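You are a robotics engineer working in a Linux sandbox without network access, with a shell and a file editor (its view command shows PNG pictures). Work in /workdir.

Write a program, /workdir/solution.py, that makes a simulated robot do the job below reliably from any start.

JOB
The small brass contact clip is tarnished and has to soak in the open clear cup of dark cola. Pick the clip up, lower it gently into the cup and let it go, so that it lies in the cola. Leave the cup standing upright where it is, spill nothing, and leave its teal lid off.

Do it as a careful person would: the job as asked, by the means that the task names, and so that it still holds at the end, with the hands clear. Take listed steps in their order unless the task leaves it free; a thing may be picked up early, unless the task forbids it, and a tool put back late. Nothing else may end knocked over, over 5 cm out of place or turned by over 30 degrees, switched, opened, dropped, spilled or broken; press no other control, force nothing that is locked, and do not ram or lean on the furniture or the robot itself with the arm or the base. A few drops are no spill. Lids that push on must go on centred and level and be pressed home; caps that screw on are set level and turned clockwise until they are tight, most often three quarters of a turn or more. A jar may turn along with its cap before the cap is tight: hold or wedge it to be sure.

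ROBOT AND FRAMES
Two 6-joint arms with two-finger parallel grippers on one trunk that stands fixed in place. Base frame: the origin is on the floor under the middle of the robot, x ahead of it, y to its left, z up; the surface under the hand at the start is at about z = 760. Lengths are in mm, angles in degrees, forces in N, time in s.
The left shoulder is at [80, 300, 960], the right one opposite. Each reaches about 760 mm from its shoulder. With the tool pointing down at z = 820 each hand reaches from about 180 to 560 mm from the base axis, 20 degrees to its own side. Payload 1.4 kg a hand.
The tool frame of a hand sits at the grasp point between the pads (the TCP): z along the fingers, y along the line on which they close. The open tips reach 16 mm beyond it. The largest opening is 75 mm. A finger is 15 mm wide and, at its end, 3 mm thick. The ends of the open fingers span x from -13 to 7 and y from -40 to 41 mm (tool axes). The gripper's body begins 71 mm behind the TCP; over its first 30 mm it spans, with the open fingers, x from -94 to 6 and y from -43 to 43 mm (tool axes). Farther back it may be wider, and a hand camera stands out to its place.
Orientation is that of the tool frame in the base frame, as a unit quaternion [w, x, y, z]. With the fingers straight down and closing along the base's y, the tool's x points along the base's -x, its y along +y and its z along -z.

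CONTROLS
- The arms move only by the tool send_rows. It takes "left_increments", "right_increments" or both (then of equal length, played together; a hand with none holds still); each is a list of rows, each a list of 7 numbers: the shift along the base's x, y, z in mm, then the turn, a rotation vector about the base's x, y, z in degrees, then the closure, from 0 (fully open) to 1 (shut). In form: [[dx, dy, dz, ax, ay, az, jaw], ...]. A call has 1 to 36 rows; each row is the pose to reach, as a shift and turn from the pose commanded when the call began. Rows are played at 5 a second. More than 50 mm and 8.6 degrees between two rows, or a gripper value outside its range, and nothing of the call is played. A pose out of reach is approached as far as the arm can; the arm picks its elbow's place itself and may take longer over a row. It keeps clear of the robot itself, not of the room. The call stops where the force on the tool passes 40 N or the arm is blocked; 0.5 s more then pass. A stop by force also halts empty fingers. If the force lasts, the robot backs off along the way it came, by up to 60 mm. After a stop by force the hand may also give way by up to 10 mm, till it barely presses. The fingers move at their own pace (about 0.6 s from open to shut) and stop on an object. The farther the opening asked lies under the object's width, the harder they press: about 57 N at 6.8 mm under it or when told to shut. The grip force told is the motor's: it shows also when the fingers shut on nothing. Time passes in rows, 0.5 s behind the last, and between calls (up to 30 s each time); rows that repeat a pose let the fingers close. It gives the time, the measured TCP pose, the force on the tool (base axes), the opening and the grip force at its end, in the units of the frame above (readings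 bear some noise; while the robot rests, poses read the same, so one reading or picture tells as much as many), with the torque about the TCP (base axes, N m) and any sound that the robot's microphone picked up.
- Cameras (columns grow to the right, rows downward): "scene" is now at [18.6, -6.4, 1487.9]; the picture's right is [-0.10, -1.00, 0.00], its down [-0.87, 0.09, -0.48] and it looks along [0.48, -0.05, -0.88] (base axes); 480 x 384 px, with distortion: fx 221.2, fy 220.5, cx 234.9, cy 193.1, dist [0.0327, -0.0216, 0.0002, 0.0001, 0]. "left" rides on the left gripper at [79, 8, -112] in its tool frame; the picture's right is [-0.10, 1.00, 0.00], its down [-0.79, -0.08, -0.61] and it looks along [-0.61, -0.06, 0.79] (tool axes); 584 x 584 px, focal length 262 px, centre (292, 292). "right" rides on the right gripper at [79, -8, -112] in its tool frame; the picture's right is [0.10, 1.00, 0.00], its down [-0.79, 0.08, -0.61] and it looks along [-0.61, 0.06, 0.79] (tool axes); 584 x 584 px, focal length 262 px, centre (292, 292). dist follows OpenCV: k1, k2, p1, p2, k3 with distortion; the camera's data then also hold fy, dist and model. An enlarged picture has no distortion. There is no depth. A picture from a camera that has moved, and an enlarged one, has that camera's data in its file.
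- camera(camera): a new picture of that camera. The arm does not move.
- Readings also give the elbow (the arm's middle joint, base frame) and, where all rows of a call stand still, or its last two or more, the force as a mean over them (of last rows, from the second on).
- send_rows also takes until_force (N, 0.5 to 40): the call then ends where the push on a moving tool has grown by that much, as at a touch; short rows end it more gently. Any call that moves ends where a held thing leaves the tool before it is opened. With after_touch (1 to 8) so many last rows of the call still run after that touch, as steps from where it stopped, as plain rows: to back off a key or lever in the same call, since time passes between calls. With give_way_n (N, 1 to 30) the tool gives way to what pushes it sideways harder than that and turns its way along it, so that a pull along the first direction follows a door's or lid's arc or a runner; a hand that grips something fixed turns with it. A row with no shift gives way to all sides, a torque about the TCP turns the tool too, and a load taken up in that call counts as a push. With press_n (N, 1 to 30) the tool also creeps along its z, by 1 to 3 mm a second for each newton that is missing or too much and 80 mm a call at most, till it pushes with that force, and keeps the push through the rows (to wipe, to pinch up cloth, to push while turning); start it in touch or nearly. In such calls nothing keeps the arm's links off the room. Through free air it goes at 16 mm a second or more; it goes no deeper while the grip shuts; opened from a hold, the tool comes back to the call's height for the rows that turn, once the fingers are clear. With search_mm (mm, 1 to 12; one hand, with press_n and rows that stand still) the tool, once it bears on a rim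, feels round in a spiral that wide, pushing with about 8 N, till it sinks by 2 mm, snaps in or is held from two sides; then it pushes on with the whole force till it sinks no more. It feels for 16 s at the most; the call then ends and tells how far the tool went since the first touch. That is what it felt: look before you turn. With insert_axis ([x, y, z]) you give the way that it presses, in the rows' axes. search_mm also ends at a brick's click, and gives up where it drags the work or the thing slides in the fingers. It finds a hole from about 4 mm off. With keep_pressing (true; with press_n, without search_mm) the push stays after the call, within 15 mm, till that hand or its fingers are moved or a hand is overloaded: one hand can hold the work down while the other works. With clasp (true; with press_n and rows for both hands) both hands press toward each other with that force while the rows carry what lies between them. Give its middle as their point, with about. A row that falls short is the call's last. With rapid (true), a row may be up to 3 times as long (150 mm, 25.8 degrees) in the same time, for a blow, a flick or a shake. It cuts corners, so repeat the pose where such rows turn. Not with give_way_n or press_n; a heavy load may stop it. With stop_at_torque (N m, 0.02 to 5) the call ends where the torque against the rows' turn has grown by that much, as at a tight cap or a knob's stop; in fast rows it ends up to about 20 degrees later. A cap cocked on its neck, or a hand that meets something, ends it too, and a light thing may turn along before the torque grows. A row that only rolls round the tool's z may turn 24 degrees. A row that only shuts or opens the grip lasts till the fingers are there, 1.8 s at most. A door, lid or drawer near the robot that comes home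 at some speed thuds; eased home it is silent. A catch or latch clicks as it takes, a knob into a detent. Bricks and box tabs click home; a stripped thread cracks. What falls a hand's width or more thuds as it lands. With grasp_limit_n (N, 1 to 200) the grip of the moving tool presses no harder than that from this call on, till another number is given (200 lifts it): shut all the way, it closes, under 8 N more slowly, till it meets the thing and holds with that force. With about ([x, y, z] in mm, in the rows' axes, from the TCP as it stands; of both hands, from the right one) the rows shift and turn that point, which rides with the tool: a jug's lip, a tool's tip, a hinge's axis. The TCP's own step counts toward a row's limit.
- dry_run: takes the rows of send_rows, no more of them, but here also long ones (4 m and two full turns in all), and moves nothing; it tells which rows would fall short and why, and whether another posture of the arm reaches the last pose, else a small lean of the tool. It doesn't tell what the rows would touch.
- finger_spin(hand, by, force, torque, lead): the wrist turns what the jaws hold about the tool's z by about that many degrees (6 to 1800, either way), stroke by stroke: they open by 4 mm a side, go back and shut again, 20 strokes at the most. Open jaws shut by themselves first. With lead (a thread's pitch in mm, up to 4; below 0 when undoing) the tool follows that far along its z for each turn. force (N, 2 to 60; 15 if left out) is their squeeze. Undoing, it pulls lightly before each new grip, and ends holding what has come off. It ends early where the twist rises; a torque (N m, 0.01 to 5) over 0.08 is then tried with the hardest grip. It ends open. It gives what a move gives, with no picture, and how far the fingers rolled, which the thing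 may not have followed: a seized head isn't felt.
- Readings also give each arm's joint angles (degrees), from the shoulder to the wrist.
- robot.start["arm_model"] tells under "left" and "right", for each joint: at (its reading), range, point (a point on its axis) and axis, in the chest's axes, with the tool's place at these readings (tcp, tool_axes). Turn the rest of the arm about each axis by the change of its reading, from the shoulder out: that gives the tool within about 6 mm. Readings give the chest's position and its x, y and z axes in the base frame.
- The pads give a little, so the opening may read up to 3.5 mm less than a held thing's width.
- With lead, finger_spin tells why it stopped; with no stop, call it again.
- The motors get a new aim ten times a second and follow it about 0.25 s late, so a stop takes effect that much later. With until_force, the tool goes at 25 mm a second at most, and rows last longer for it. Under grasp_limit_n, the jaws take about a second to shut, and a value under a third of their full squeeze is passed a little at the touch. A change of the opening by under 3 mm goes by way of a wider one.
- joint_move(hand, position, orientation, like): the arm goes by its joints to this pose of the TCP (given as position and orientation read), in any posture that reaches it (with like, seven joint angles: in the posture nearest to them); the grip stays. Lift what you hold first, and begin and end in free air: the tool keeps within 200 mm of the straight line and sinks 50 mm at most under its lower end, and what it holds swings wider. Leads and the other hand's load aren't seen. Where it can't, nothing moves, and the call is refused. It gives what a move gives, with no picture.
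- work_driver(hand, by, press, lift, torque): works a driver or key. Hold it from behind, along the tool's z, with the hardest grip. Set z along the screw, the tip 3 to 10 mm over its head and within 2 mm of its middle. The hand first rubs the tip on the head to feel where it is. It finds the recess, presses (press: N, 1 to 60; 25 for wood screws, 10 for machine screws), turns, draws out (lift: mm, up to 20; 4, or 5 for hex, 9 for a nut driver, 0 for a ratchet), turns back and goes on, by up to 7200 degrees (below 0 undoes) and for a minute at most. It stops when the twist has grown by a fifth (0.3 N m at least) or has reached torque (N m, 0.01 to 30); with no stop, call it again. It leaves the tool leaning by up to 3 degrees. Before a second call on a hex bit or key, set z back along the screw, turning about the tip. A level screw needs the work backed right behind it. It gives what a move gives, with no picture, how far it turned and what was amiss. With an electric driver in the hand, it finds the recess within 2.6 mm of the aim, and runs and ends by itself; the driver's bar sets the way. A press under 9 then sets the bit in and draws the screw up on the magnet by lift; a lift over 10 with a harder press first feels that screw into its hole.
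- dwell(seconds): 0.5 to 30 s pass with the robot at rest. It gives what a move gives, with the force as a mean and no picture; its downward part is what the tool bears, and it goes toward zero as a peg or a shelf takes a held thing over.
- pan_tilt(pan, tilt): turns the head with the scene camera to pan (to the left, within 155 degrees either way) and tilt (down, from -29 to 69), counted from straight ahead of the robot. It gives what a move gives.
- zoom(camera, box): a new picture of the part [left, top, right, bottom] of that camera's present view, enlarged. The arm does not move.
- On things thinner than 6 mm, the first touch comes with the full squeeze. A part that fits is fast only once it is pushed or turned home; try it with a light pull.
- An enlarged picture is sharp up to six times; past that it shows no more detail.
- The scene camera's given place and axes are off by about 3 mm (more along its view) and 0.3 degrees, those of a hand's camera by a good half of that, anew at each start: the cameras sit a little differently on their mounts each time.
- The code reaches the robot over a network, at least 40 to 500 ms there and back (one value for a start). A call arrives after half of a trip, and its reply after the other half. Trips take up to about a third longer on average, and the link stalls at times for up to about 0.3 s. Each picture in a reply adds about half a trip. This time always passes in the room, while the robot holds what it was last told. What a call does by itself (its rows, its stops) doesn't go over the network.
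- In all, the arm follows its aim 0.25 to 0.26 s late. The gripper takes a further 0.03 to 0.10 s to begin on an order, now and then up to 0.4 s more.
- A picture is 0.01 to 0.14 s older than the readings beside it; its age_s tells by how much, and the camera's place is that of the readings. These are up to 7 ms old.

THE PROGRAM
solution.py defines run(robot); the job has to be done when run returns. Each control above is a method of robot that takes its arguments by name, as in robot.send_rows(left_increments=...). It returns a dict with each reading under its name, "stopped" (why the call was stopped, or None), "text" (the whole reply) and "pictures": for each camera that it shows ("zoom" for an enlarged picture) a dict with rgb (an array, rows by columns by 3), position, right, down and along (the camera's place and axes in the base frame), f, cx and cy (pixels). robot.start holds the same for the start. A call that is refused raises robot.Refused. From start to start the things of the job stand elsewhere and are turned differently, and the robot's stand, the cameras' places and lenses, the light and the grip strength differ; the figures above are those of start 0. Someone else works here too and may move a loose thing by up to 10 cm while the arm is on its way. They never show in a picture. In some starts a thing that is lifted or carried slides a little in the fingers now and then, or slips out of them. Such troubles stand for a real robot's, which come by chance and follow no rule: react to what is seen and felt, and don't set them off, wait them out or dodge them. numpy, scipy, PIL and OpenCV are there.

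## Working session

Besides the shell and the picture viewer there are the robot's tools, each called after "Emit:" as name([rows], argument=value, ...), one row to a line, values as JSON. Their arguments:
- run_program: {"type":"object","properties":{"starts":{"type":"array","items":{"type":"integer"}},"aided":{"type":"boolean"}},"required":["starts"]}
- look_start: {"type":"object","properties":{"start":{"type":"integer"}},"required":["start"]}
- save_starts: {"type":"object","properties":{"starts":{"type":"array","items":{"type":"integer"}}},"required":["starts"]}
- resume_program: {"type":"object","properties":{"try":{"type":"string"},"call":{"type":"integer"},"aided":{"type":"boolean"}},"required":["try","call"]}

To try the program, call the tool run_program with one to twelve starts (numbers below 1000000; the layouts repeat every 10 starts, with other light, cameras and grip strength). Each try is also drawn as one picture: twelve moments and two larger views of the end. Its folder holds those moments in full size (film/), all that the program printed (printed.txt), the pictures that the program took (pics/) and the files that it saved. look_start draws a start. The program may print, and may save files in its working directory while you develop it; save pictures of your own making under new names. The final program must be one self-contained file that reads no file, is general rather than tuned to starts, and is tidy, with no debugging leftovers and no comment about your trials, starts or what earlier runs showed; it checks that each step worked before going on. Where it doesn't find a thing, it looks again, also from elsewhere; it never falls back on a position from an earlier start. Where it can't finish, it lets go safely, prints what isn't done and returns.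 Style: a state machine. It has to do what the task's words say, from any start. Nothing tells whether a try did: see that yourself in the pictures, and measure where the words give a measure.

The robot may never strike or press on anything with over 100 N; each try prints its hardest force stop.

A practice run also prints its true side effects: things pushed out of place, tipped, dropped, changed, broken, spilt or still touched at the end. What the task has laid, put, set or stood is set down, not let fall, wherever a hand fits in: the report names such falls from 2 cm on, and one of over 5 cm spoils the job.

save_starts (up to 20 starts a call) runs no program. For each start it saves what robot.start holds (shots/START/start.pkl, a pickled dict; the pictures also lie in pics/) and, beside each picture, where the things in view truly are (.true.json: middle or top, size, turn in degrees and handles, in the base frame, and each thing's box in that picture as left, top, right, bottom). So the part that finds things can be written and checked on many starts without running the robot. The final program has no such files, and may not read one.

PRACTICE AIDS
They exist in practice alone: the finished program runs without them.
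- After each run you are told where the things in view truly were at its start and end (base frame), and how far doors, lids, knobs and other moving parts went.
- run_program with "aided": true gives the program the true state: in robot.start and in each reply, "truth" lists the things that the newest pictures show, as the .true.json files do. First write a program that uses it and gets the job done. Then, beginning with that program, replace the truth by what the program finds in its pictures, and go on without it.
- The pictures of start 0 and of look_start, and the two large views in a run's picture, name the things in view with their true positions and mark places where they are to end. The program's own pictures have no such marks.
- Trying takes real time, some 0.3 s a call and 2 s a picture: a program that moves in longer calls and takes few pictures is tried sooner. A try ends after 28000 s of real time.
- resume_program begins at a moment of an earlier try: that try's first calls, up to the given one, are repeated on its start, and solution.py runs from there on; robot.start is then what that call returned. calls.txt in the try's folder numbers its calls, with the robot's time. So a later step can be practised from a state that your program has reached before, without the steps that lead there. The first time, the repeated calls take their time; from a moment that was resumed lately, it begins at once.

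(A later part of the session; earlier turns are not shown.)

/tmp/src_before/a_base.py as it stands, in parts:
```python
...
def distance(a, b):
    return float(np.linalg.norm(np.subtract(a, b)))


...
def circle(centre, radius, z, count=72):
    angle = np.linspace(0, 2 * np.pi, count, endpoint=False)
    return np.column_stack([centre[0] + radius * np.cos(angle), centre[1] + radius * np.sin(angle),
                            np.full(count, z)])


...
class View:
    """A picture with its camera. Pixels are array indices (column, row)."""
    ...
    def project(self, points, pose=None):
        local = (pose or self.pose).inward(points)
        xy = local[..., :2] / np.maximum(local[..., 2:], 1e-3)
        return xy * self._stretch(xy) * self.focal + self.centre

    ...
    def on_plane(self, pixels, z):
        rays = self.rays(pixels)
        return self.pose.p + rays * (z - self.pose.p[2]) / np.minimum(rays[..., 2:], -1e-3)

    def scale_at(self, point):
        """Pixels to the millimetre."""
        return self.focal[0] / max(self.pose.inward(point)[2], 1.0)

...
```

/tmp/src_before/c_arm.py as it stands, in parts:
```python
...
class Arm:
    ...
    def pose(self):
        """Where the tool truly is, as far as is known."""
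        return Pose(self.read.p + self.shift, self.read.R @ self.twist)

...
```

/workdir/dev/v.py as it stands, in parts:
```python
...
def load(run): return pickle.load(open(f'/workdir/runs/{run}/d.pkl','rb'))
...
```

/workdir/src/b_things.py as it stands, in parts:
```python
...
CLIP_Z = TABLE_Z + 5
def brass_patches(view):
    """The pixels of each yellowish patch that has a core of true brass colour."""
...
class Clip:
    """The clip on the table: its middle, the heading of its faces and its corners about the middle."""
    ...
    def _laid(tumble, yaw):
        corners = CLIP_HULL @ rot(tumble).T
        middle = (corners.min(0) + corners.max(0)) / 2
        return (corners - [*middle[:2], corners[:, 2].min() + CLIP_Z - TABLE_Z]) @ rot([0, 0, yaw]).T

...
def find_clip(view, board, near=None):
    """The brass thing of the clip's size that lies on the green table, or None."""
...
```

Emit:
run_program(starts=[350,356,358,354,368])

```text
start 350: the program ran to its end; ended at 67 s after 51 calls; force stops 0; side effects: none; picture: runs/026_start350/film.png
truly, at the start (base frame, mm): brass contact clip middle [599.0, 216.0, 765.0], turned 88.0 degrees; drinking cup middle [398.0, 121.0, 804.0], turned -64.0 degrees; triple socket middle [595.0, -177.0, 808.0], turned -17.0 degrees; socket lead middle [672.0, -286.0, 811.0]; cup lid middle [262.0, -78.0, 767.0], turned -45.0 degrees; socket lead middle [689.0, -255.0, 814.0]; switch module middle [705.0, -336.0, 811.0], turned -14.0 degrees; jumper wire middle [717.0, -366.0, 824.0]; switch plate middle [730.0, -343.0, 803.0], turned -14.0 degrees; socket module middle [728.0, -198.0, 805.0], turned -40.0 degrees; twin socket module middle [743.0, -346.0, 812.0], turned -14.0 degrees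; wire offcut middle [782.0, -250.0, 798.0]; insulating tape roll middle [722.0, 77.0, 821.0], turned -5.0 degrees; insulating tape roll middle [722.0, 77.0, 804.0], turned -45.0 degrees; lap table middle [778.0, -141.0, 778.0], turned -45.0 degrees; nipper pliers middle [828.0, -249.0, 809.0], turned -33.0 degrees
truly, at the end (base frame, mm): drinking cup middle [398.0, 121.0, 804.0], turned -64.0 degrees; triple socket middle [595.0, -177.0, 808.0], turned -17.0 degrees; socket lead middle [672.0, -286.0, 811.0]; cup lid middle [262.0, -78.0, 767.0], turned -45.0 degrees; socket lead middle [689.0, -255.0, 814.0]; switch module middle [705.0, -336.0, 811.0], turned -14.0 degrees; jumper wire middle [717.0, -366.0, 824.0]; jumper wire middle [729.0, -350.0, 825.0]; switch plate middle [730.0, -343.0, 803.0], turned -14.0 degrees; socket module middle [728.0, -198.0, 805.0], turned -40.0 degrees; twin socket module middle [743.0, -346.0, 812.0], turned -14.0 degrees; insulating tape roll middle [722.0, 77.0, 821.0], turned -5.0 degrees; wire offcut middle [782.0, -250.0, 798.0]; insulating tape roll middle [722.0, 77.0, 804.0], turned -45.0 degrees; lap table middle [778.0, -141.0, 778.0], turned -45.0 degrees; nipper pliers middle [828.0, -249.0, 809.0], turned -33.0 degrees
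MODE nocup
Done: the clip was let go in the cola and the cup stands where it stood.

start 356: the program ran to its end; ended at 62 s after 53 calls; force stops 0; side effects: none; picture: runs/026_start356/film.png
truly, at the start (base frame, mm): brass contact clip middle [601.0, 178.0, 765.0], turned 18.0 degrees; drinking cup middle [495.0, -4.0, 804.0], turned -64.0 degrees; cup lid middle [403.0, -78.0, 767.0], turned -45.0 degrees; triple socket middle [736.0, -177.0, 808.0], turned -17.0 degrees; socket lead middle [813.0, -286.0, 811.0]; socket lead middle [831.0, -255.0, 814.0]
truly, at the end (base frame, mm): drinking cup middle [495.0, -4.0, 804.0], turned -64.0 degrees; cup lid middle [403.0, -78.0, 767.0], turned -45.0 degrees; triple socket middle [736.0, -177.0, 808.0], turned -17.0 degrees; socket lead middle [813.0, -286.0, 811.0]; socket lead middle [831.0, -255.0, 814.0]
MODE 30
Done: the clip was let go in the cola and the cup stands where it stood.

start 358: the program ran to its end; ended at 51 s after 41 calls; force stops 0; side effects: none; picture: runs/026_start358/film.png
truly, at the start (base frame, mm): brass contact clip middle [586.0, 197.0, 765.0], turned 30.0 degrees; drinking cup middle [542.0, 74.0, 804.0], turned 58.0 degrees; cup lid middle [403.0, -78.0, 767.0], turned -45.0 degrees; triple socket middle [736.0, -177.0, 808.0], turned -17.0 degrees; socket lead middle [813.0, -286.0, 811.0]; socket lead middle [831.0, -255.0, 814.0]
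truly, at the end (base frame, mm): drinking cup middle [542.0, 74.0, 804.0], turned 58.0 degrees; cup lid middle [403.0, -78.0, 767.0], turned -45.0 degrees; triple socket middle [736.0, -177.0, 808.0], turned -17.0 degrees; socket lead middle [813.0, -286.0, 811.0]; socket lead middle [831.0, -255.0, 814.0]
truly, parts that move: folding leg turns from 0 (shut) to 100 (open) degrees: 0 at the start, 0 to 0 on the way, 0 at the end
MODE 35
Done: the clip was let go in the cola and the cup stands where it stood.

start 354: the program ran to its end; ended at 65 s after 53 calls; force stops 0; side effects: none; picture: runs/026_start354/film.png
truly, at the start (base frame, mm): brass contact clip middle [660.0, 284.0, 765.0], turned -74.0 degrees; drinking cup middle [450.0, 174.0, 804.0], turned -2.0 degrees; cup lid middle [332.0, -7.0, 767.0], turned -45.0 degrees; triple socket middle [665.0, -106.0, 808.0], turned -17.0 degrees; socket lead middle [743.0, -215.0, 811.0]; switch module middle [776.0, -266.0, 811.0], turned -14.0 degrees; socket lead middle [760.0, -184.0, 814.0]; jumper wire middle [788.0, -295.0, 824.0]; jumper wire middle [799.0, -280.0, 825.0]; switch plate middle [800.0, -272.0, 803.0], turned -14.0 degrees; long screw middle [782.0, -151.0, 798.0], turned -51.0 degrees; twin socket module middle [813.0, -275.0, 812.0], turned -14.0 degrees; insulating tape roll middle [793.0, 147.0, 821.0], turned -5.0 degrees; insulating tape roll middle [792.0, 148.0, 804.0], turned -45.0 degrees; socket module middle [798.0, -127.0, 805.0], turned -40.0 degrees
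truly, at the end (base frame, mm): brass contact clip middle [691.0, 346.0, 765.0], turned -48.0 degrees; drinking cup middle [450.0, 174.0, 804.0], turned -2.0 degrees; cup lid middle [332.0, -7.0, 767.0], turned -45.0 degrees; triple socket middle [665.0, -106.0, 808.0], turned -17.0 degrees; socket lead middle [743.0, -215.0, 811.0]; switch module middle [776.0, -266.0, 811.0], turned -14.0 degrees; switch plate middle [800.0, -272.0, 803.0], turned -14.0 degrees; twin socket module middle [813.0, -275.0, 812.0], turned -14.0 degrees; insulating tape roll middle [793.0, 147.0, 821.0], turned -5.0 degrees; insulating tape roll middle [792.0, 148.0, 804.0], turned -45.0 degrees; socket module middle [798.0, -127.0, 805.0], turned -40.0 degrees
MODE 25
The step 'close_in' keeps failing; next: give_up.
Not done: the clip has not been lowered into the cola.

start 368: the program ran to its end; ended at 89 s after 64 calls; force stops 0; side effects: none; picture: runs/026_start368/film.png
truly, at the start (base frame, mm): drinking cup middle [542.0, 74.0, 804.0], turned 58.0 degrees; cup lid middle [403.0, -78.0, 767.0], turned -45.0 degrees; triple socket middle [736.0, -177.0, 808.0], turned -17.0 degrees; socket lead middle [831.0, -255.0, 814.0]
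truly, at the end (base frame, mm): drinking cup middle [542.0, 74.0, 804.0], turned 59.0 degrees; cup lid middle [403.0, -78.0, 767.0], turned -45.0 degrees; triple socket middle [736.0, -177.0, 808.0], turned -17.0 degrees; socket lead middle [813.0, -286.0, 811.0]; socket lead middle [831.0, -255.0, 814.0]
truly, parts that move: folding leg turns from 0 (shut) to 100 (open) degrees: 0 at the start, 0 to 0 on the way, 0 at the end
MODE 35
Done: the clip was let go in the cola and the cup stands where it stood.
```

```bash
cd /workdir; head -90 runs/026_start354/log.txt | cut -c1-190; echo ......; cat runs/026_start368/log.txt | cut -c1-170
```

```text
mount left [-1.2 -0.4 -0.3] 91.2
mount right [-0.1  0.7 -0.2] 100.0
== survey None None
    spot cup True [450.7 176.6]
    spot clip (array([658.8, 284.4]), 100)
== choose_arm None None
== approach None None
  move t 9.9 tip [645.8 285.2 885.8] err [-0.3 -0.5 -1.6] 0.3 w 28.5 F [-9.3  0.2 -1.3] 
  look 0 66 shift [ 0.6  4.7 -2.8] [0.2 1.4 2.8] tip [645.2 289.8 881.4]
    clip [660.4 286.1] 288 fit 0.3 moved 2.3
== close_in [10. 30.] None
  move t 13.0 tip [662.3 286.7 818.3] err [ 0.4 -0.7  0.5] 0.2 w 28.5 F [-4.5  0.1  0.1] 
  look 1 65 shift [-0.7  5.5 -3. ] [0.1 1.4 2.9] tip [661.2 287.1 818.7]
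    clip [660.  285.8] 288 fit 0.8 moved 0.5
  move t 15.6 tip [661.9 286.5 783.3] err [-0.9 -0.9 -0.9] 0.3 w 28.5 F [-4.9  0.4  1.4] 
  look 2 54 shift [-0.5  4.8 -2.6] [0.1 1.3 2.9] tip [661.  285.  782.7]
    clip [691.2 347.3] 312 fit 0.7 moved 69.0
== close_in [18. 30.] None
  move t 19.3 tip [693.4 348.7 819.3] err [1.9 1.7 1.1] 0.5 w 28.5 F [-11.9   0.2  -0.6] 
  look 3 54 shift [-0.1  1.9 -4.2] [0.1 1.4 3.3] tip [695.  347.3 819.1]
    clip [683.7 343.2] 312 fit 0.4 moved 8.6
== close_in [32. 40.] None
  move t 23.1 tip [685.6 345.  819.3] err [ 0.7 -1.1 -0.8] 0.5 w 28.5 F [-6.8  0.4 -0.5] 
  look 4 50 shift [-1.1  5.2 -3.9] [-0.3  1.3  3.2] tip [684.7 347.2 818.8]
    clip [690.9 347.5] 312 fit 0.6 moved 8.3
== close_in [42. 40.] None
  move t 26.9 tip [693.1 348.8 819.3] err [-1.   0.7 -1.9] 1.1 w 28.5 F [ 8.8 -0.3 -1.2] 
  look 5 52 shift [-0.7  1.8 -5.1] [-0.   1.4  3.3] tip [691.8 346.1 816. ]
    clip [683.6 343.1] 312 fit 0.4 moved 8.5
== close_in [32. 40.] None
  move t 30.6 tip [685.5 344.8 819.3] err [ 2. -1.  2.] 0.6 w 28.5 F [-9.6  0.6  0.1] 
  look 6 51 shift [-0.7  5.  -4.1] [-0.3  1.3  3.3] tip [687.  346.8 822.1]
    clip [690.9 347.4] 312 fit 0.6 moved 8.5
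== close_in [42. 40.] None
  move t 34.2 tip [693.1 348.8 819.3] err [-0.2  1.1 -0.4] 0.6 w 28.5 F [ 8.8 -0.1 -0.2] 
  look 7 54 shift [-0.6  1.9 -5.2] [0.1 1.5 3.3] tip [692.2 346.5 818.1]
    clip [683.6 343.2] 312 fit 0.4 moved 8.4
== close_in [32. 40.] None
  move t 38.0 tip [685.6 345.  819.3] err [ 0.2  0.5 -2.2] 0.5 w 28.5 F [-12.6   1.1  -0.1] 
  look 8 51 shift [-0.9  5.1 -4. ] [-0.3  1.3  3.2] tip [684.4 348.3 818.4]
    clip [691.1 347.2] 312 fit 0.6 moved 8.5
== close_in [42. 40.] None
  move t 43.4 tip [693.3 348.6 819.3] err [0.9 0.3 1.3] 0.3 w 28.5 F [ 0.9 -0.9  0.2] 
  look 9 48 shift [-0.5  2.  -4.9] [0.1 1.5 3.3] tip [693.9 345.6 819.8]
    clip [683.8 343.3] 312 fit 0.4 moved 8.3
== close_in [32. 40.] None
  move t 47.0 tip [685.8 345.1 819.3] err [ 2.1 -0.9  0.7] 0.4 w 28.5 F [-6.1  0.8  0.1] 
  look 10 51 shift [-0.8  5.2 -4. ] [-0.3  1.3  3.2] tip [686.7 347.2 820.9]
    clip [690.9 347.4] 312 fit 0.6 moved 8.1
== close_in [42. 40.] None
  move t 50.7 tip [693.1 348.8 819.3] err [-0.2  1.6  0.7] 0.3 w 28.5 F [6.8 0.1 0. ] 
  look 11 49 shift [-0.6  1.9 -4.9] [0.  1.5 3.3] tip [692.3 346.8 819. ]
    clip [683.8 343.4] 312 fit 0.4 moved 8.1
== close_in [32. 40.] None
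  move t 54.3 tip [685.7 345.2 819.3] err [ 2.2 -0.7  0.3] 0.5 w 28.5 F [-4.   0.8  0.6] 
  look 12 50 shift [-0.7  5.2 -4.1] [-0.3  1.2  3.2] tip [687.  347.7 820.4]
    clip [690.9 347.3] 312 fit 0.6 moved 8.1
== close_in [42. 40.] None
  move t 58.1 tip [693.  348.7 819.3] err [-0.2 -0.2 -0.6] 0.4 w 28.5 F [ 2.7 -1.2 -1.2] 
  look 13 51 shift [-0.6  2.  -5. ] [0.1 1.5 3.3] tip [692.2 345.  817.9]
    clip [683.7 343.2] 312 fit 0.4 moved 8.2
== give_up [32. 40.] None
  move t 61.1 tip [677.3 344.1 886.8] err [ 0.3 -0.3 -3.3] 0.5 w 28.5 F [ 1.  -0.7 -2.1] 
  move t 64.9 tip [397.9 300.  882.6] err [1.6 0.5 6.2] 0.8 w 28.5 F [ 4.8 -0.4  1.1] 
......
mount left [-0.  -1.9 -0.8] 81.2
mount right [-1.4 -0.7  2.6] 100.0
== survey None None
    spot cup True [540.4  72.1]
    spot clip (array([585.8, 193.9]), 296)
== choose_arm None None
== approach None None
  move t 10.8 tip [572.3 197.5 884.8] err [-2.2  1.5 -0.9] 0.5 w 27.7 F [-6.2  2.6 -2.1] 
  look 0 94 shift [ 0.  -2.8  0.5] [-0.6 -2.  -0.5] tip [569.8 196.2 884.4]
    clip [585.2 193.9] 28 fit 0.4 moved 0.6
== close_in [26. 20.] None
  move t 17.9 tip [586.  192.4 817.8] err [ 2.6 -1.5  0.2] 0.3 w 27.7 F [ 2.5 -1.   0.7] 
  look 1 116 shift [-1.9 -6.8 -0.3] [-1.9  0.9  0.4] tip [586.2 188.2 816.5]
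    clip [596.6 142.8] 92 fit 0.4 moved 52.3
== close_in [-62.  25.] None
  move t 22.0 tip [597.1 140.3 819.3] err [0.5 0.7 0.1] 0.4 w 27.7 F [-7.6 -0.1  0.1] 
  look 2 86 shift [-3.7 -6.9 -2. ] [-1.2  1.5  0.8] tip [595.8 141.2 817.7]
    clip [596.3 142.8] 92 fit 0.5 moved 0.3
  move t 30.8 tip [596.8 140.3 784.3] err [0.1 0.3 0.6] 0.3 w 27.7 F [-10.8  -0.2   1.7] 
  look 3 60 shift [-3.1 -6.2 -1.6] [-1.3  1.4  0.9] tip [597.  140.9 784.7]
    clip [596.4 143.1] 88 fit 0.5 moved 0.3
== straddle [-78.  40.] None
  move t 39.5 tip [596.9 140.6 763.8] err [ 0.7 -1.2  2.6] 0.4 w 27.7 F [-1.3  0.7  1.5] 
  look 4 28 shift [-2.8 -6.  -1.1] [-1.3  1.5  0.6] tip [597.5 140.4 766.5]
    clip [594.7 142.8] 44 fit 0.9 moved 1.7
  move t 43.4 tip [595.2 140.3 761.6] err [-1.2 -0.1  2. ] 0.6 w 28.2 F [-4.8  1.2  2.7] 
  look 5 24 shift [-2.3 -4.8 -1. ] [-1.4  1.4  0.4] tip [594.  142.1 763.3]
    clip [596.4 143.1] 96 fit 0.8 moved 1.7
== grip [-78.  40.] None
  jaw 0.0 -> 13.4 G 16.6 
  move t 50.1 tip [597.4 140.4 783.7] err [-3.   0.6 -6.4] 0.7 w 13.4 F [ 0.9  1.1 -2. ] 
  look 6 49 shift [-2.7 -4.9 -1.9] [-1.3  1.4  0.4] tip [593.8 141.7 775.9]
    brass 137.2
== carry [-78.  40.] None
  move t 53.3 tip [579.3 145.8 886.8] err [ 0.1  0.3 -0.4] 0.3 w 13.4 F [ 1.2 -0.4 -1.7] 
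  move t 57.7 tip [560.9  66.4 883. ] err [0.2 0.1 1.5] 0.4 w 13.4 F [-4.4  3.  -0.6] 
  look 7 96 shift [-1.2 -4.4  2. ] [-1.5 -1.3 -0.2] tip [562.4  66.8 888.8]
    cup [540.4  72. ] q 83.3 moved 0.1
== lower [-78.  40.] [-15.4  35. ]
  move t 60.7 tip [561.   66.4 860. ] err [2.2 0.2 2.8] 0.4 w 13.4 F [-1.   0.2  1.3] 
  look 8 113 shift [-1.8 -5.8  2. ] [-1.5 -1.4 -0. ] tip [561.8  65.4 862.3]
    cup [540.   72.2] q 91.2 moved 0.5
  move t 63.8 tip [560.5  66.6 834. ] err [ 0.9 -0.9  0.6] 0.1 w 13.4 F [-1.2  0.   1.9] 
  look 9 114 shift [-2.2 -6.7  1.9] [-1.5 -1.4  0. ] tip [560.2  65.  834. ]
    cup [539.9  72.2] q 98.4 moved 0.1
  move t 66.8 tip [560.4  66.5 814. ] err [-0.3 -0.7  0.5] 0.0 w 13.4 F [-0.6 -0.6  1.6] 
  look 10 111 shift [-2.9 -6.7  1.9] [-1.4 -1.4  0. ] tip [559.1  66.5 813.6]
  move t 74.8 tip [560.4  66.5 804. ] err [-0.3 -0.2 -0.7] 0.1 w 13.4 F [ 0.7 -0.4  0.8] 
  look 11 110 shift [-2.3 -6.5  2.2] [-1.4 -1.4  0. ] tip [560.   66.9 803.1]
== release [-78.  40.] [-15.4  35. ]
  jaw 17.9 -> 18.5 G 0.0 
  look 12 106 shift [-2.3 -6.4  2.2] [-1.4 -1.4  0. ] tip [560.1  67.  802.9]
    brass 0.0
== withdraw [-78.  40.] [-15.4  35. ]
  move t 79.9 tip [560.4  66.5 823. ] err [ 1.7 -1.  -0.5] 0.3 w 18.5 F [ 0.3 -0.2 -2.5] 
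  move t 82.1 tip [560.4  66.5 883. ] err [-1.5 -0.1 -0.5] 0.3 w 18.5 F [ 0.3  0.  -2.6] 
  move t 86.2 tip [396.6 299.8 882.5] err [0.  0.3 4. ] 0.4 w 18.5 F [ 1.2 -0.4 -0.8] 
== check [-78.  40.] [-15.4  35. ]
    spot cup True [540.9  72.9]
    spot clip None
```

View /workdir/runs/026_start354/film.png

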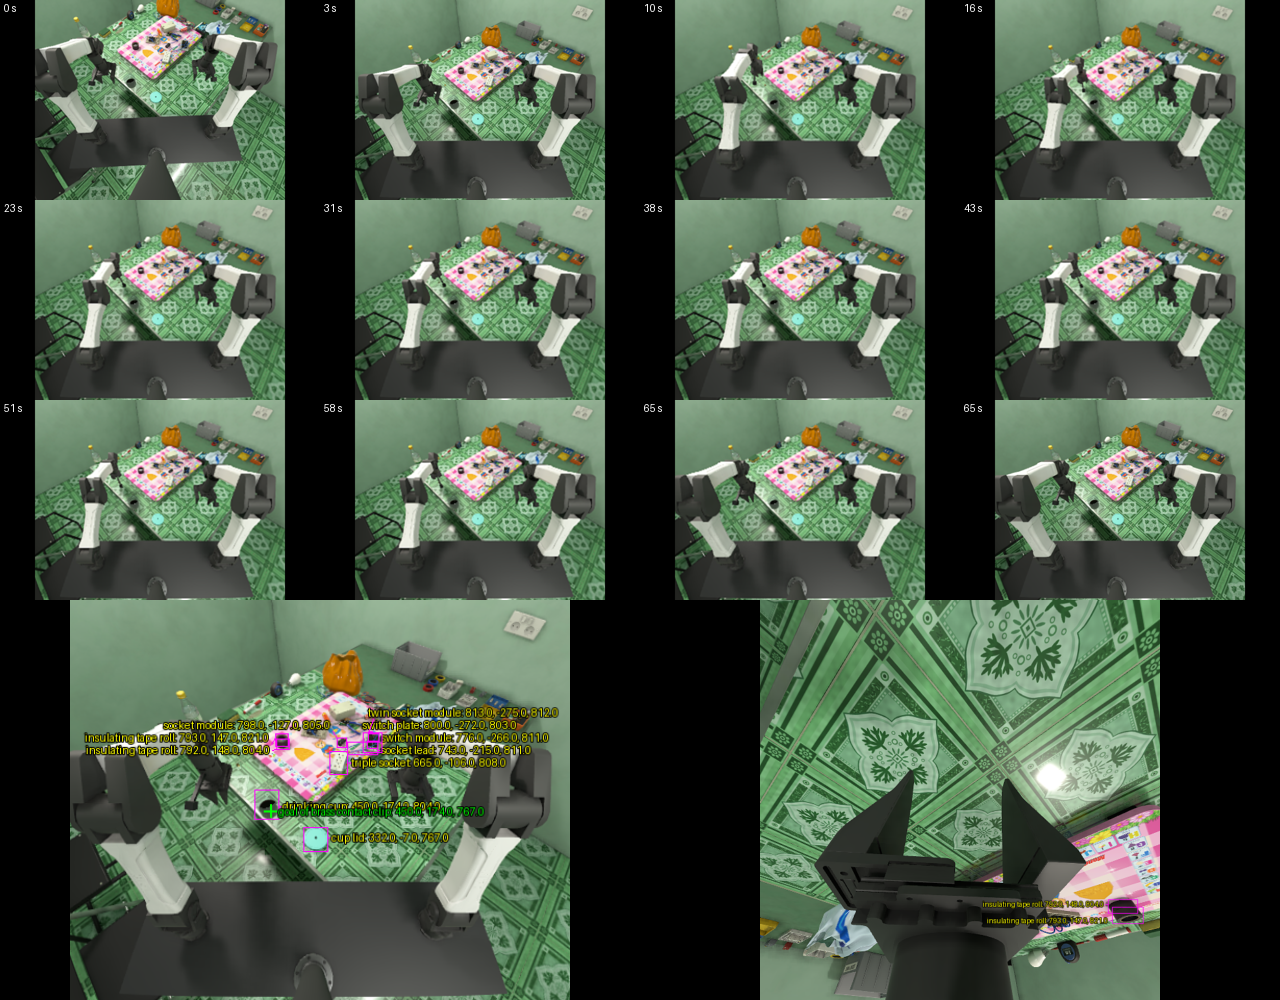

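```bash
cd /workdir; cat dev/show.py; cat > dev/t11.py <<'E'
import pickle, sys, numpy as np
exec(''.join(open(f'src/{n}').read() for n in ('a_base.py','b_things.py','c_arm.py','d_job.py')))
D=pickle.load(open('runs/026_start354/views.pkl','rb'))
def mk(v):
    p,R=v['cam']
    w=View(dict(rgb=v['rgb'],position=p,right=R[:,0],down=R[:,1],along=R[:,2],f=v['f'][0],cx=v['c'][0]+.5,cy=v['c'][1]+.5)); return w
ims=[]
for i in (2,3,4,5):
    w=mk(D['views'][i]); px=w.project([691,346,765.])
    print(i,w.pose.p,px,[ (len(p),w.on_plane((p.min(0)+p.max(0))/2,CLIP_Z).round(1)) for p in brass_patches(w)])
    c=find_clip(w,None,np.array([691,346,765.])); print(c.place,c.yaw,c.misfit)
    x,y=px.astype(int); crop=w.rgb[max(y-40,0):y+40,x-40:x+40]
    ims.append(np.vstack([cv2.resize(w.rgb,(400,400)),cv2.resize(crop,(400,400),interpolation=cv2.INTER_CUBIC)]))
cv2.imwrite('dev/m1.png',np.hstack(ims)[...,::-1])
E
python3 dev/t11.py; ls runs/026_start354/pics | head -40
```

```text
import sys,pickle,cv2,numpy as np
sys.path.insert(0,'dev')
from mont import mont
exec(open('src/a_base.py').read());exec(open('src/b_things.py').read());exec(open('src/c_arm.py').read())
def getview(v):
    V=View.__new__(View);V.rgb=v['rgb'];V.pose=V.stated=Pose(*v['cam']);V.focal=v['f'];V.centre=v['c'];V.radial=np.zeros(2);V.size=np.array(V.rgb.shape[1::-1]);return V
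if __name__=='__main__':
    half=int(sys.argv[1]);cols=int(sys.argv[2]);ims=[]
    for a in sys.argv[3:]:
        run,idx=a.split(':');D=pickle.load(open(f'runs/{run}/views.pkl','rb'))
        for i in idx.split(','):
            v=D['views'][int(i)];V=getview(v);T=Pose(*v['tool']);u=V.project(T.outward(PADS));k=180/half
            x0,y0=u-half
            im=cv2.warpAffine(v['rgb'][...,::-1].copy(),np.array([[k,0,-x0*k],[0,k,-y0*k]]),(360,360),flags=cv2.INTER_CUBIC)
            im=(255*(im/255.)**.75).astype(np.uint8)
            if T.p[2]>790 and v['cup'] is not None:
                for p in V.project(circle(v['cup'],RIM_INSIDE,RIM_Z)): cv2.circle(im,tuple(((p-[x0,y0])*k).round().astype(int)),1,(0,0,255),-1)
            im=im[::-1,::-1].copy()
            cv2.putText(im,f'{run[4:]}:{i}',(3,14),0,.5,(0,255,255));ims.append(im)
    cv2.imwrite('dev/m1.png',mont(ims,cols))
2 [533.96911659 251.51132422 854.61563542] [361.87001237 266.93882564] [(187, array([688.1, 344.6, 765. ])), (176, array([771.9, 103.2, 765. ])), (13, array([880.3,   5.9, 765. ])), (303, array([1063.1,  415.6,  765. ])), (5326, array([ 6195.2, -2496.2,   765. ])), (371, array([93194.7, 79022.4, 29771. ]))]
[691.28724492 346.91151402 765.        ] 308 1.0386427201484594
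3 [570.55532036 278.37516586 865.53302092] [288.0647437  174.12019477] [(402, array([687.9, 345. , 765. ])), (39, array([1080.5,  383.1,  765. ])), (28, array([1202.2,  286.4,  765. ]))]
[683.80419436 343.07192236 765.        ] 312 0.6155267597635256
4 [574.80556385 257.50839789 866.64125181] [279.62869569 184.27907226] [(328, array([688.6, 344.6, 765. ])), (626, array([1038.1,  448.4,  765. ])), (43, array([1079. ,  383.3,  765. ])), (54, array([1199.3,  293.4,  765. ]))]
[691.09858224 347.26463927 765.        ] 312 0.8369976222862026
5 [568.8256265  276.62162798 865.44552951] [287.34480231 183.46252437] [(361, array([687.9, 344.9, 765. ])), (38, array([1076.7,  382.1,  765. ]))]
[683.68641818 342.85254807 765.        ] 308 0.6382409471528321
000_left.json
000_left.png
000_right.json
000_right.png
000_scene.json
000_scene.png
003_scene.json
003_scene.png
004_zoom.json
004_zoom.png
005_zoom.json
005_zoom.png
006_zoom.json
006_zoom.png
007_zoom.json
007_zoom.png
008_zoom.json
008_zoom.png
011_left.json
011_left.png
012_zoom.json
012_zoom.png
014_left.json
014_left.png
017_left.json
017_left.png
018_zoom.json
018_zoom.png
020_left.json
020_left.png
021_zoom.json
021_zoom.png
024_left.json
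024_left.png
025_zoom.json
025_zoom.png
027_left.json
027_left.png
028_zoom.json
028_zoom.png
```

View /workdir/dev/m1.png

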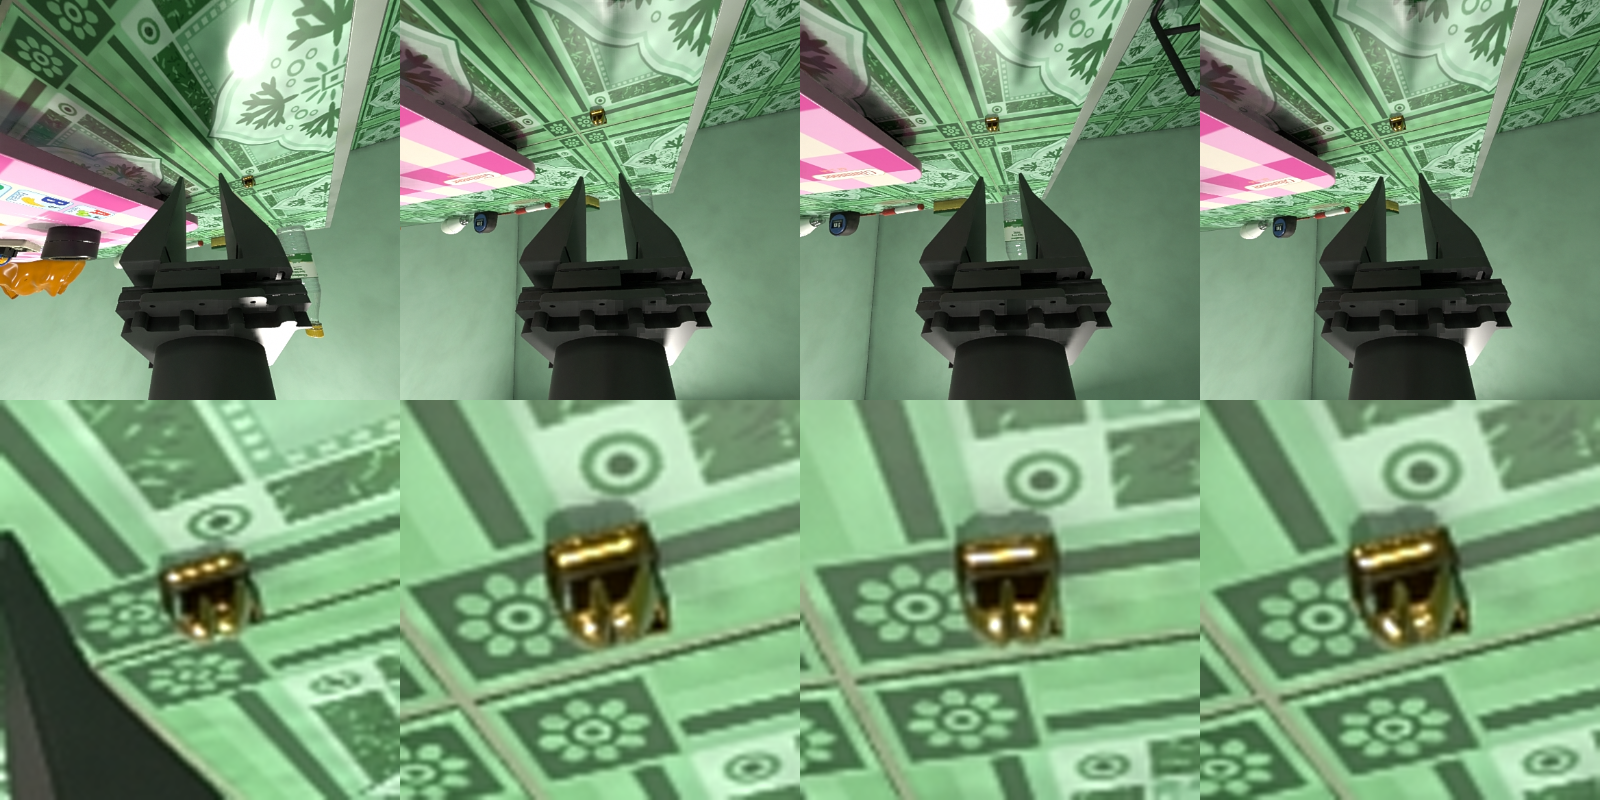

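```bash
cd /workdir; cat > dev/t12.py <<'E'
import pickle, sys, glob, numpy as np
exec(''.join(open(f'src/{n}').read() for n in ('a_base.py','b_things.py','c_arm.py','d_job.py')))
np.set_printoptions(precision=2,suppress=True,linewidth=200)
def mk(v):
    p,R=v['cam']
    return View(dict(rgb=v['rgb'],position=p,right=R[:,0],down=R[:,1],along=R[:,2],f=v['f'][0],cx=v['c'][0]+.5,cy=v['c'][1]+.5))
T=((0, 0, 0),(0, 90, 0),(0, -90, 0),(90, 0, 0),(180, 0, 0))
SH=np.array([[Clip._laid(t,y) for y in range(0,360,4)] for t in T])
def fits(view,pixels):
    fan = circle((0, 0), 1.0, 0, 24)[:, :2]
    seen = (pixels @ fan.T).max(0)
    place = view.on_plane((pixels.min(0) + pixels.max(0)) / 2, CLIP_Z)
    out=[]
    for shapes in SH:
        gaps = seen - (view.project(shapes + place) @ fan.T).max(1)
        shifts = gaps @ fan / 12
        gaps -= shifts @ fan.T
        misfit = (gaps.std(1) + 0.5 * abs(gaps.mean(1))) / view.scale_at(place)
        b=misfit.argmin(); out.append((misfit[b],4*b,*view.on_plane(view.project(place) + shifts[b], CLIP_Z)[:2]))
    return np.array(out),place
if __name__=='__main__':
    D=pickle.load(open('runs/026_start354/views.pkl','rb'))
    for i in (2,3,4,5):
        w=mk(D['views'][i]); p=min(brass_patches(w),key=lambda p:distance(w.on_plane(p.mean(0),CLIP_Z),[691,346,765]))
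        print(i,*fits(w,p),sep='\n')
E
python3 dev/t12.py; ls runs | wc -l; ls runs/018_start300; cat runs/018_start300/printed.txt
```

```text
2
[[  1.04 308.   691.29 346.91]
 [  1.54 276.   687.8  342.33]
 [  1.49 336.   684.88 345.53]
 [  1.83  84.   686.89 341.97]
 [  1.04 304.   682.35 341.47]]
[688.12 344.64 765.  ]
3
[[  0.85 312.   691.2  347.24]
 [  1.35 212.   685.04 343.35]
 [  1.29  36.   685.06 343.48]
 [  1.66 128.   687.91 345.85]
 [  0.62 312.   683.8  343.07]]
[687.87 345.04 765.  ]
4
[[  0.84 312.   691.1  347.26]
 [  1.4  220.   685.33 342.46]
 [  1.33  40.   685.22 342.71]
 [  1.55 124.   688.23 344.78]
 [  0.72 312.   684.18 341.93]]
[688.6 344.6 765. ]
5
[[  0.84 312.   691.11 347.11]
 [  1.39 212.   684.92 343.17]
 [  1.31  32.   684.8  343.43]
 [  1.6  128.   687.77 345.66]
 [  0.64 308.   683.69 342.85]]
[687.92 344.89 765.  ]
99
calls.txt
film
film.png
log.txt
pics
printed.txt
solution.py
views.pkl
Done: the clip was let go in the cola and the cup stands where it stood.
```

```bash
cd /workdir; cat > dev/t13.py <<'E'
exec(open('dev/t12.py').read().split("if __name__")[0])
import os
from multiprocessing import Pool
def one(d):
    try: D=pickle.load(open(d+'/views.pkl','rb')); L=open(d+'/log.txt').read().split('\n')
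    except Exception: return []
    out=[]
    for i,v in enumerate(D['views']):
        if 'line' not in v or v['line']+1>=len(L) or not L[v['line']+1].startswith('    clip'): continue
        try: at=np.array([float(x) for x in L[v['line']+1].split('[')[1].split(']')[0].split()]+[765.])
        except Exception: continue
        state=[l for l in L[:v['line']] if l.startswith('==')]
        raked=any('rake' in l for l in state); gripped=any('grip' in l for l in state)
        w=mk(v); P=[p for p in brass_patches(w) if distance(w.on_plane(p.mean(0),CLIP_Z),at)<15 and len(p)>40]
        if not P: continue
        f,pl=fits(w,max(P,key=len))
        s=at-w.pose.p
        out.append((d[5:],i,state[-1].split()[1],raked or gripped,np.degrees(np.arcsin(-s[2]/np.linalg.norm(s))),f))
    return out
if __name__=='__main__':
    R=sum(Pool(8).map(one,sorted(glob.glob('runs/*'))),[])
    pickle.dump(R,open('/tmp/fits.pkl','wb'))
    for touched in (False,True):
      for st in ('approach','close_in','straddle','rake'):
        A=np.array([r[5][0,0]-r[5][1:,0] for r in R if r[3]==touched and r[2]==st])
        if len(A): print(touched,st,len(A),'max adv',A.max(0),'p95',np.percentile(A,95,axis=0),'n>0.15',(A>.15).sum(0), 'upright misfit',np.percentile([r[5][0,0] for r in R if r[3]==touched and r[2]==st],[50,95,100]))
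    for r in R:
        a=r[5][0,0]-r[5][1:,0]
        if a.max()>.15: print(r[:4],round(r[4]),r[5][:,0],np.linalg.norm(r[5][1+a.argmax(),2:]-r[5][0,2:]).round(1))
E
python3 dev/t13.py
```

```text
False approach 60 max adv [0.48 0.24 0.62 0.01] p95 [0.41 0.19 0.46 0.  ] n>0.15 [ 8  8 25  0] upright misfit [0.91 1.21 1.36]
False close_in 187 max adv [0.22 0.24 0.38 0.24] p95 [0.07 0.08 0.11 0.12] n>0.15 [2 6 6 9] upright misfit [0.76 1.14 2.7 ]
False straddle 82 max adv [ 0.09  0.22 -0.06  0.28] p95 [-0.13 -0.09 -0.22  0.05] n>0.15 [0 1 0 2] upright misfit [0.61 0.99 1.32]
True approach 29 max adv [0.26 0.37 0.41 0.1 ] p95 [0.24 0.24 0.22 0.1 ] n>0.15 [5 5 4 0] upright misfit [0.88 1.59 1.73]
True close_in 72 max adv [0.37 0.33 0.41 0.19] p95 [0.15 0.19 0.35 0.15] n>0.15 [4 5 7 4] upright misfit [0.81 2.22 2.41]
True straddle 38 max adv [0.11 0.21 0.23 0.41] p95 [0.05 0.06 0.12 0.27] n>0.15 [0 1 2 9] upright misfit [0.83 2.39 2.51]
True rake 102 max adv [0.34 0.23 0.04 0.34] p95 [ 0.09 -0.05 -0.27  0.22] n>0.15 [ 3  3  0 13] upright misfit [1.05 2.77 2.82]
('010_start101', 0, 'approach', False) 61 [1.16 0.77 1.   0.7  1.26] 0.3
('010_start101', 1, 'close_in', False) 51 [0.78 0.6  0.85 0.81 1.  ] 0.3
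('010_start105', 0, 'approach', False) 56 [0.92 1.62 1.44 0.74 0.96] 0.6
('010_start107', 4, 'close_in', False) 54 [0.88 0.86 0.66 0.87 1.06] 0.1
('010_start107', 10, 'close_in', False) 56 [1.11 1.09 0.9  1.03 1.24] 0.3
('010_start107', 15, 'close_in', False) 54 [0.85 0.79 0.64 0.83 1.04] 0.1
('010_start107', 19, 'close_in', False) 55 [1.14 1.18 0.97 1.1  1.31] 0.3
('010_start107', 22, 'close_in', False) 56 [0.99 1.08 0.82 0.91 1.16] 0.3
('010_start108', 0, 'approach', False) 58 [1.1  1.13 1.29 0.65 1.16] 1.0
('010_start109', 0, 'approach', False) 61 [0.94 1.52 1.46 0.48 0.99] 0.2
('010_start109', 1, 'close_in', False) 52 [0.87 1.41 1.36 0.64 0.91] 1.0
('013_start110', 28, 'close_in', False) 45 [1.63 1.95 1.57 1.26 1.68] 2.9
('013_start110', 30, 'rake', True) 39 [0.99 1.57 1.28 1.83 0.75] 8.0
('013_start110', 31, 'rake', True) 34 [1.05 1.46 1.23 1.97 0.81] 8.6
('013_start110', 40, 'rake', True) 32 [0.81 0.59 0.96 0.99 1.19] 3.3
('013_start110', 50, 'straddle', True) 16 [1.81 1.84 1.85 2.4  1.48] 13.3
('013_start110', 54, 'straddle', True) 15 [1.63 1.63 1.61 2.22 1.38] 13.4
('013_start110', 58, 'straddle', True) 15 [1.82 1.71 1.67 2.34 1.41] 13.9
('014_start114', 12, 'close_in', False) 34 [0.8  1.32 1.55 1.75 0.57] 8.9
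('014_start117', 23, 'approach', True) 66 [1.04 0.84 0.84 0.98 1.09] 3.1
('014_start117', 24, 'close_in', True) 59 [0.91 0.54 0.68 0.93 1.04] 0.2
('014_start117', 25, 'close_in', True) 52 [2.22 2.07 2.06 1.89 2.08] 4.8
('014_start117', 28, 'approach', True) 67 [0.91 0.69 0.9  0.98 1.01] 0.5
('014_start117', 29, 'close_in', True) 59 [1.73 1.5  1.45 1.32 1.84] 1.4
('014_start117', 30, 'close_in', True) 55 [2.22 2.05 1.98 1.85 2.06] 5.6
('014_start117', 31, 'close_in', True) 53 [2.33 2.3  2.23 2.11 2.23] 4.8
('014_start117', 32, 'straddle', True) 48 [2.24 2.14 2.02 2.   2.03] 6.9
('015_start201', 0, 'approach', False) 61 [1.2  0.74 0.99 0.84 1.3 ] 0.2
('015_start205', 0, 'approach', False) 55 [1.36 1.96 1.71 1.12 1.4 ] 1.1
('015_start206', 0, 'approach', False) 56 [0.96 0.74 0.75 0.93 1.06] 0.3
('015_start207', 0, 'approach', False) 61 [0.99 1.16 1.18 0.76 1.05] 0.8
('015_start209', 0, 'approach', False) 62 [0.93 1.39 1.22 0.56 0.99] 0.3
('015_start209', 1, 'close_in', False) 52 [0.8  1.32 1.26 0.65 0.84] 1.0
('016_start210', 17, 'approach', True) 64 [1.73 1.59 1.47 1.32 1.8 ] 0.5
('016_start210', 22, 'straddle', True) 39 [0.62 0.84 0.85 0.41 0.56] 3.2
('016_start211', 0, 'approach', False) 60 [1.09 0.74 0.91 0.64 1.19] 0.4
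('016_start212', 0, 'approach', False) 67 [1.08 1.14 1.25 0.74 1.11] 0.9
('016_start214', 2, 'close_in', False) 36 [0.79 1.54 1.67 1.75 0.64] 8.4
('016_start215', 0, 'approach', False) 57 [0.89 1.58 1.37 0.64 0.92] 0.6
('017_start115', 21, 'approach', True) 53 [0.72 0.48 0.66 1.01 0.87] 0.1
('017_start210', 34, 'approach', True) 51 [1.19 1.18 1.08 1.01 1.29] 0.6
('017_start210', 36, 'close_in', True) 32 [0.92 1.29 1.   1.49 0.74] 9.1
('017_start214', 22, 'rake', True) 37 [0.86 1.21 1.21 1.63 0.66] 8.4
('017_start217', 7, 'rake', True) 38 [1.06 0.91 0.84 1.02 1.07] 5.9
('017_start217', 12, 'approach', True) 55 [1.15 1.05 0.96 0.91 1.28] 0.2
('017_start217', 15, 'straddle', True) 36 [0.84 1.29 0.88 1.42 0.66] 8.5
('017_start217', 16, 'straddle', True) 35 [1.02 1.4  0.98 1.54 0.83] 8.7
('017_start217', 17, 'straddle', True) 35 [1.07 1.37 1.04 1.62 0.88] 8.5
('018_start301', 0, 'approach', False) 61 [1.07 0.66 0.96 0.91 1.19] 0.3
('018_start302', 0, 'approach', False) 67 [1.21 1.26 1.32 0.9  1.23] 1.2
('018_start302', 1, 'close_in', False) 59 [0.96 1.22 1.2  0.7  0.99] 0.8
('018_start304', 0, 'approach', False) 53 [1.03 1.62 1.35 0.83 1.04] 1.1
('018_start305', 0, 'approach', False) 55 [0.99 1.54 1.37 0.78 1.02] 0.9
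('018_start306', 0, 'approach', False) 57 [0.97 0.9  0.78 0.67 1.02] 0.2
('018_start306', 1, 'close_in', False) 51 [0.78 0.7  0.78 0.62 0.94] 0.5
('018_start308', 0, 'approach', False) 58 [1.35 1.11 1.1  0.72 1.42] 0.2
('018_start309', 0, 'approach', False) 61 [1.31 1.61 1.5  0.71 1.35] 0.2
('018_start309', 1, 'close_in', False) 52 [0.93 1.51 1.34 0.76 0.97] 1.0
('019_start311', 0, 'approach', False) 61 [0.94 0.52 0.81 1.1  1.06] 0.2
('019_start315', 0, 'approach', False) 56 [0.91 1.5  1.29 0.75 0.94] 0.7
('019_start316', 0, 'approach', False) 56 [0.95 0.87 0.84 0.78 1.05] 0.3
('019_start317', 0, 'approach', False) 63 [0.98 1.11 1.17 0.82 0.98] 3.6
('020_start311', 0, 'approach', False) 61 [0.99 0.51 0.86 0.91 1.1 ] 0.2
('020_start311', 11, 'close_in', True) 29 [0.85 1.16 0.89 1.4  0.66] 9.5
('020_start311', 12, 'straddle', True) 24 [0.95 0.92 0.97 1.4  0.72] 10.6
('020_start311', 15, 'close_in', True) 30 [0.81 1.16 0.97 1.4  0.63] 9.4
('020_start315', 0, 'approach', False) 56 [0.91 1.5  1.32 0.69 0.94] 0.6
('020_start317', 7, 'rake', True) 33 [2.14 2.29 2.25 3.11 1.8 ] 8.1
('020_start317', 8, 'rake', True) 26 [1.11 0.82 0.88 1.25 0.79] 10.1
('020_start317', 16, 'rake', True) 31 [1.73 2.07 2.1  2.28 1.52] 9.8
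('020_start317', 19, 'rake', True) 31 [2.11 2.51 2.39 2.65 1.89] 9.7
('022_start320', 46, 'rake', True) 24 [2.77 2.79 3.01 3.65 2.61] 9.4
('022_start321', 14, 'rake', True) 34 [1.87 1.53 1.64 2.28 1.67] 7.7
('022_start321', 19, 'approach', True) 55 [0.67 0.42 0.45 1.03 0.74] 0.1
('022_start324', 17, 'rake', True) 28 [0.87 1.21 1.23 1.77 0.71] 8.4
('023_start320', 14, 'rake', True) 32 [2.33 2.45 2.69 3.22 2.09] 7.8
('023_start331', 16, 'rake', True) 29 [1.23 1.14 1.11 1.87 1.02] 8.9
('023_start331', 20, 'approach', True) 54 [0.77 0.51 0.74 0.92 0.91] 0.1
('023_start334', 18, 'rake', True) 32 [0.89 1.4  1.52 1.91 0.71] 9.0
('023_start334', 19, 'approach', True) 60 [0.88 1.28 1.22 0.7  0.91] 1.0
('023_start334', 22, 'straddle', True) 35 [1.02 1.24 1.19 1.71 0.82] 9.0
('023_start334', 24, 'close_in', True) 52 [0.9  1.28 1.44 0.61 0.94] 1.1
('024_start337', 21, 'approach', True) 69 [1.01 0.89 0.64 1.09 1.1 ] 2.9
('024_start337', 22, 'close_in', True) 62 [2.28 2.16 2.22 1.91 2.26] 4.2
('024_start337', 23, 'close_in', True) 56 [2.41 2.26 2.08 2.06 2.29] 5.3
('026_start354', 3, 'close_in', False) 38 [0.85 1.35 1.29 1.66 0.62] 8.5
('026_start354', 5, 'close_in', False) 37 [0.84 1.39 1.31 1.6  0.64] 8.6
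('026_start354', 7, 'close_in', False) 37 [0.89 1.4  1.32 1.64 0.7 ] 8.5
('026_start354', 9, 'close_in', False) 38 [0.82 1.42 1.35 1.64 0.64] 8.5
('026_start354', 11, 'close_in', False) 37 [0.77 1.36 1.31 1.59 0.59] 8.5
('026_start354', 13, 'close_in', False) 37 [0.79 1.32 1.28 1.59 0.6 ] 8.6
('026_start356', 0, 'approach', False) 55 [1.13 0.98 0.95 0.74 1.19] 0.3
('026_start358', 0, 'approach', False) 60 [0.87 1.14 1.17 0.53 0.93] 0.4
('026_start368', 0, 'approach', False) 57 [1.05 0.9  0.89 0.59 1.11] 0.2
('026_start368', 2, 'close_in', False) 36 [1.07 0.85 0.84 1.52 1.02] 5.8
('026_start368', 3, 'close_in', False) 25 [1.05 1.17 0.94 1.69 0.88] 9.8
('026_start368', 4, 'straddle', False) 19 [1.16 1.1  0.95 1.44 1.01] 5.1
('026_start368', 5, 'straddle', False) 18 [0.92 0.89 0.79 1.26 0.63] 12.2
```

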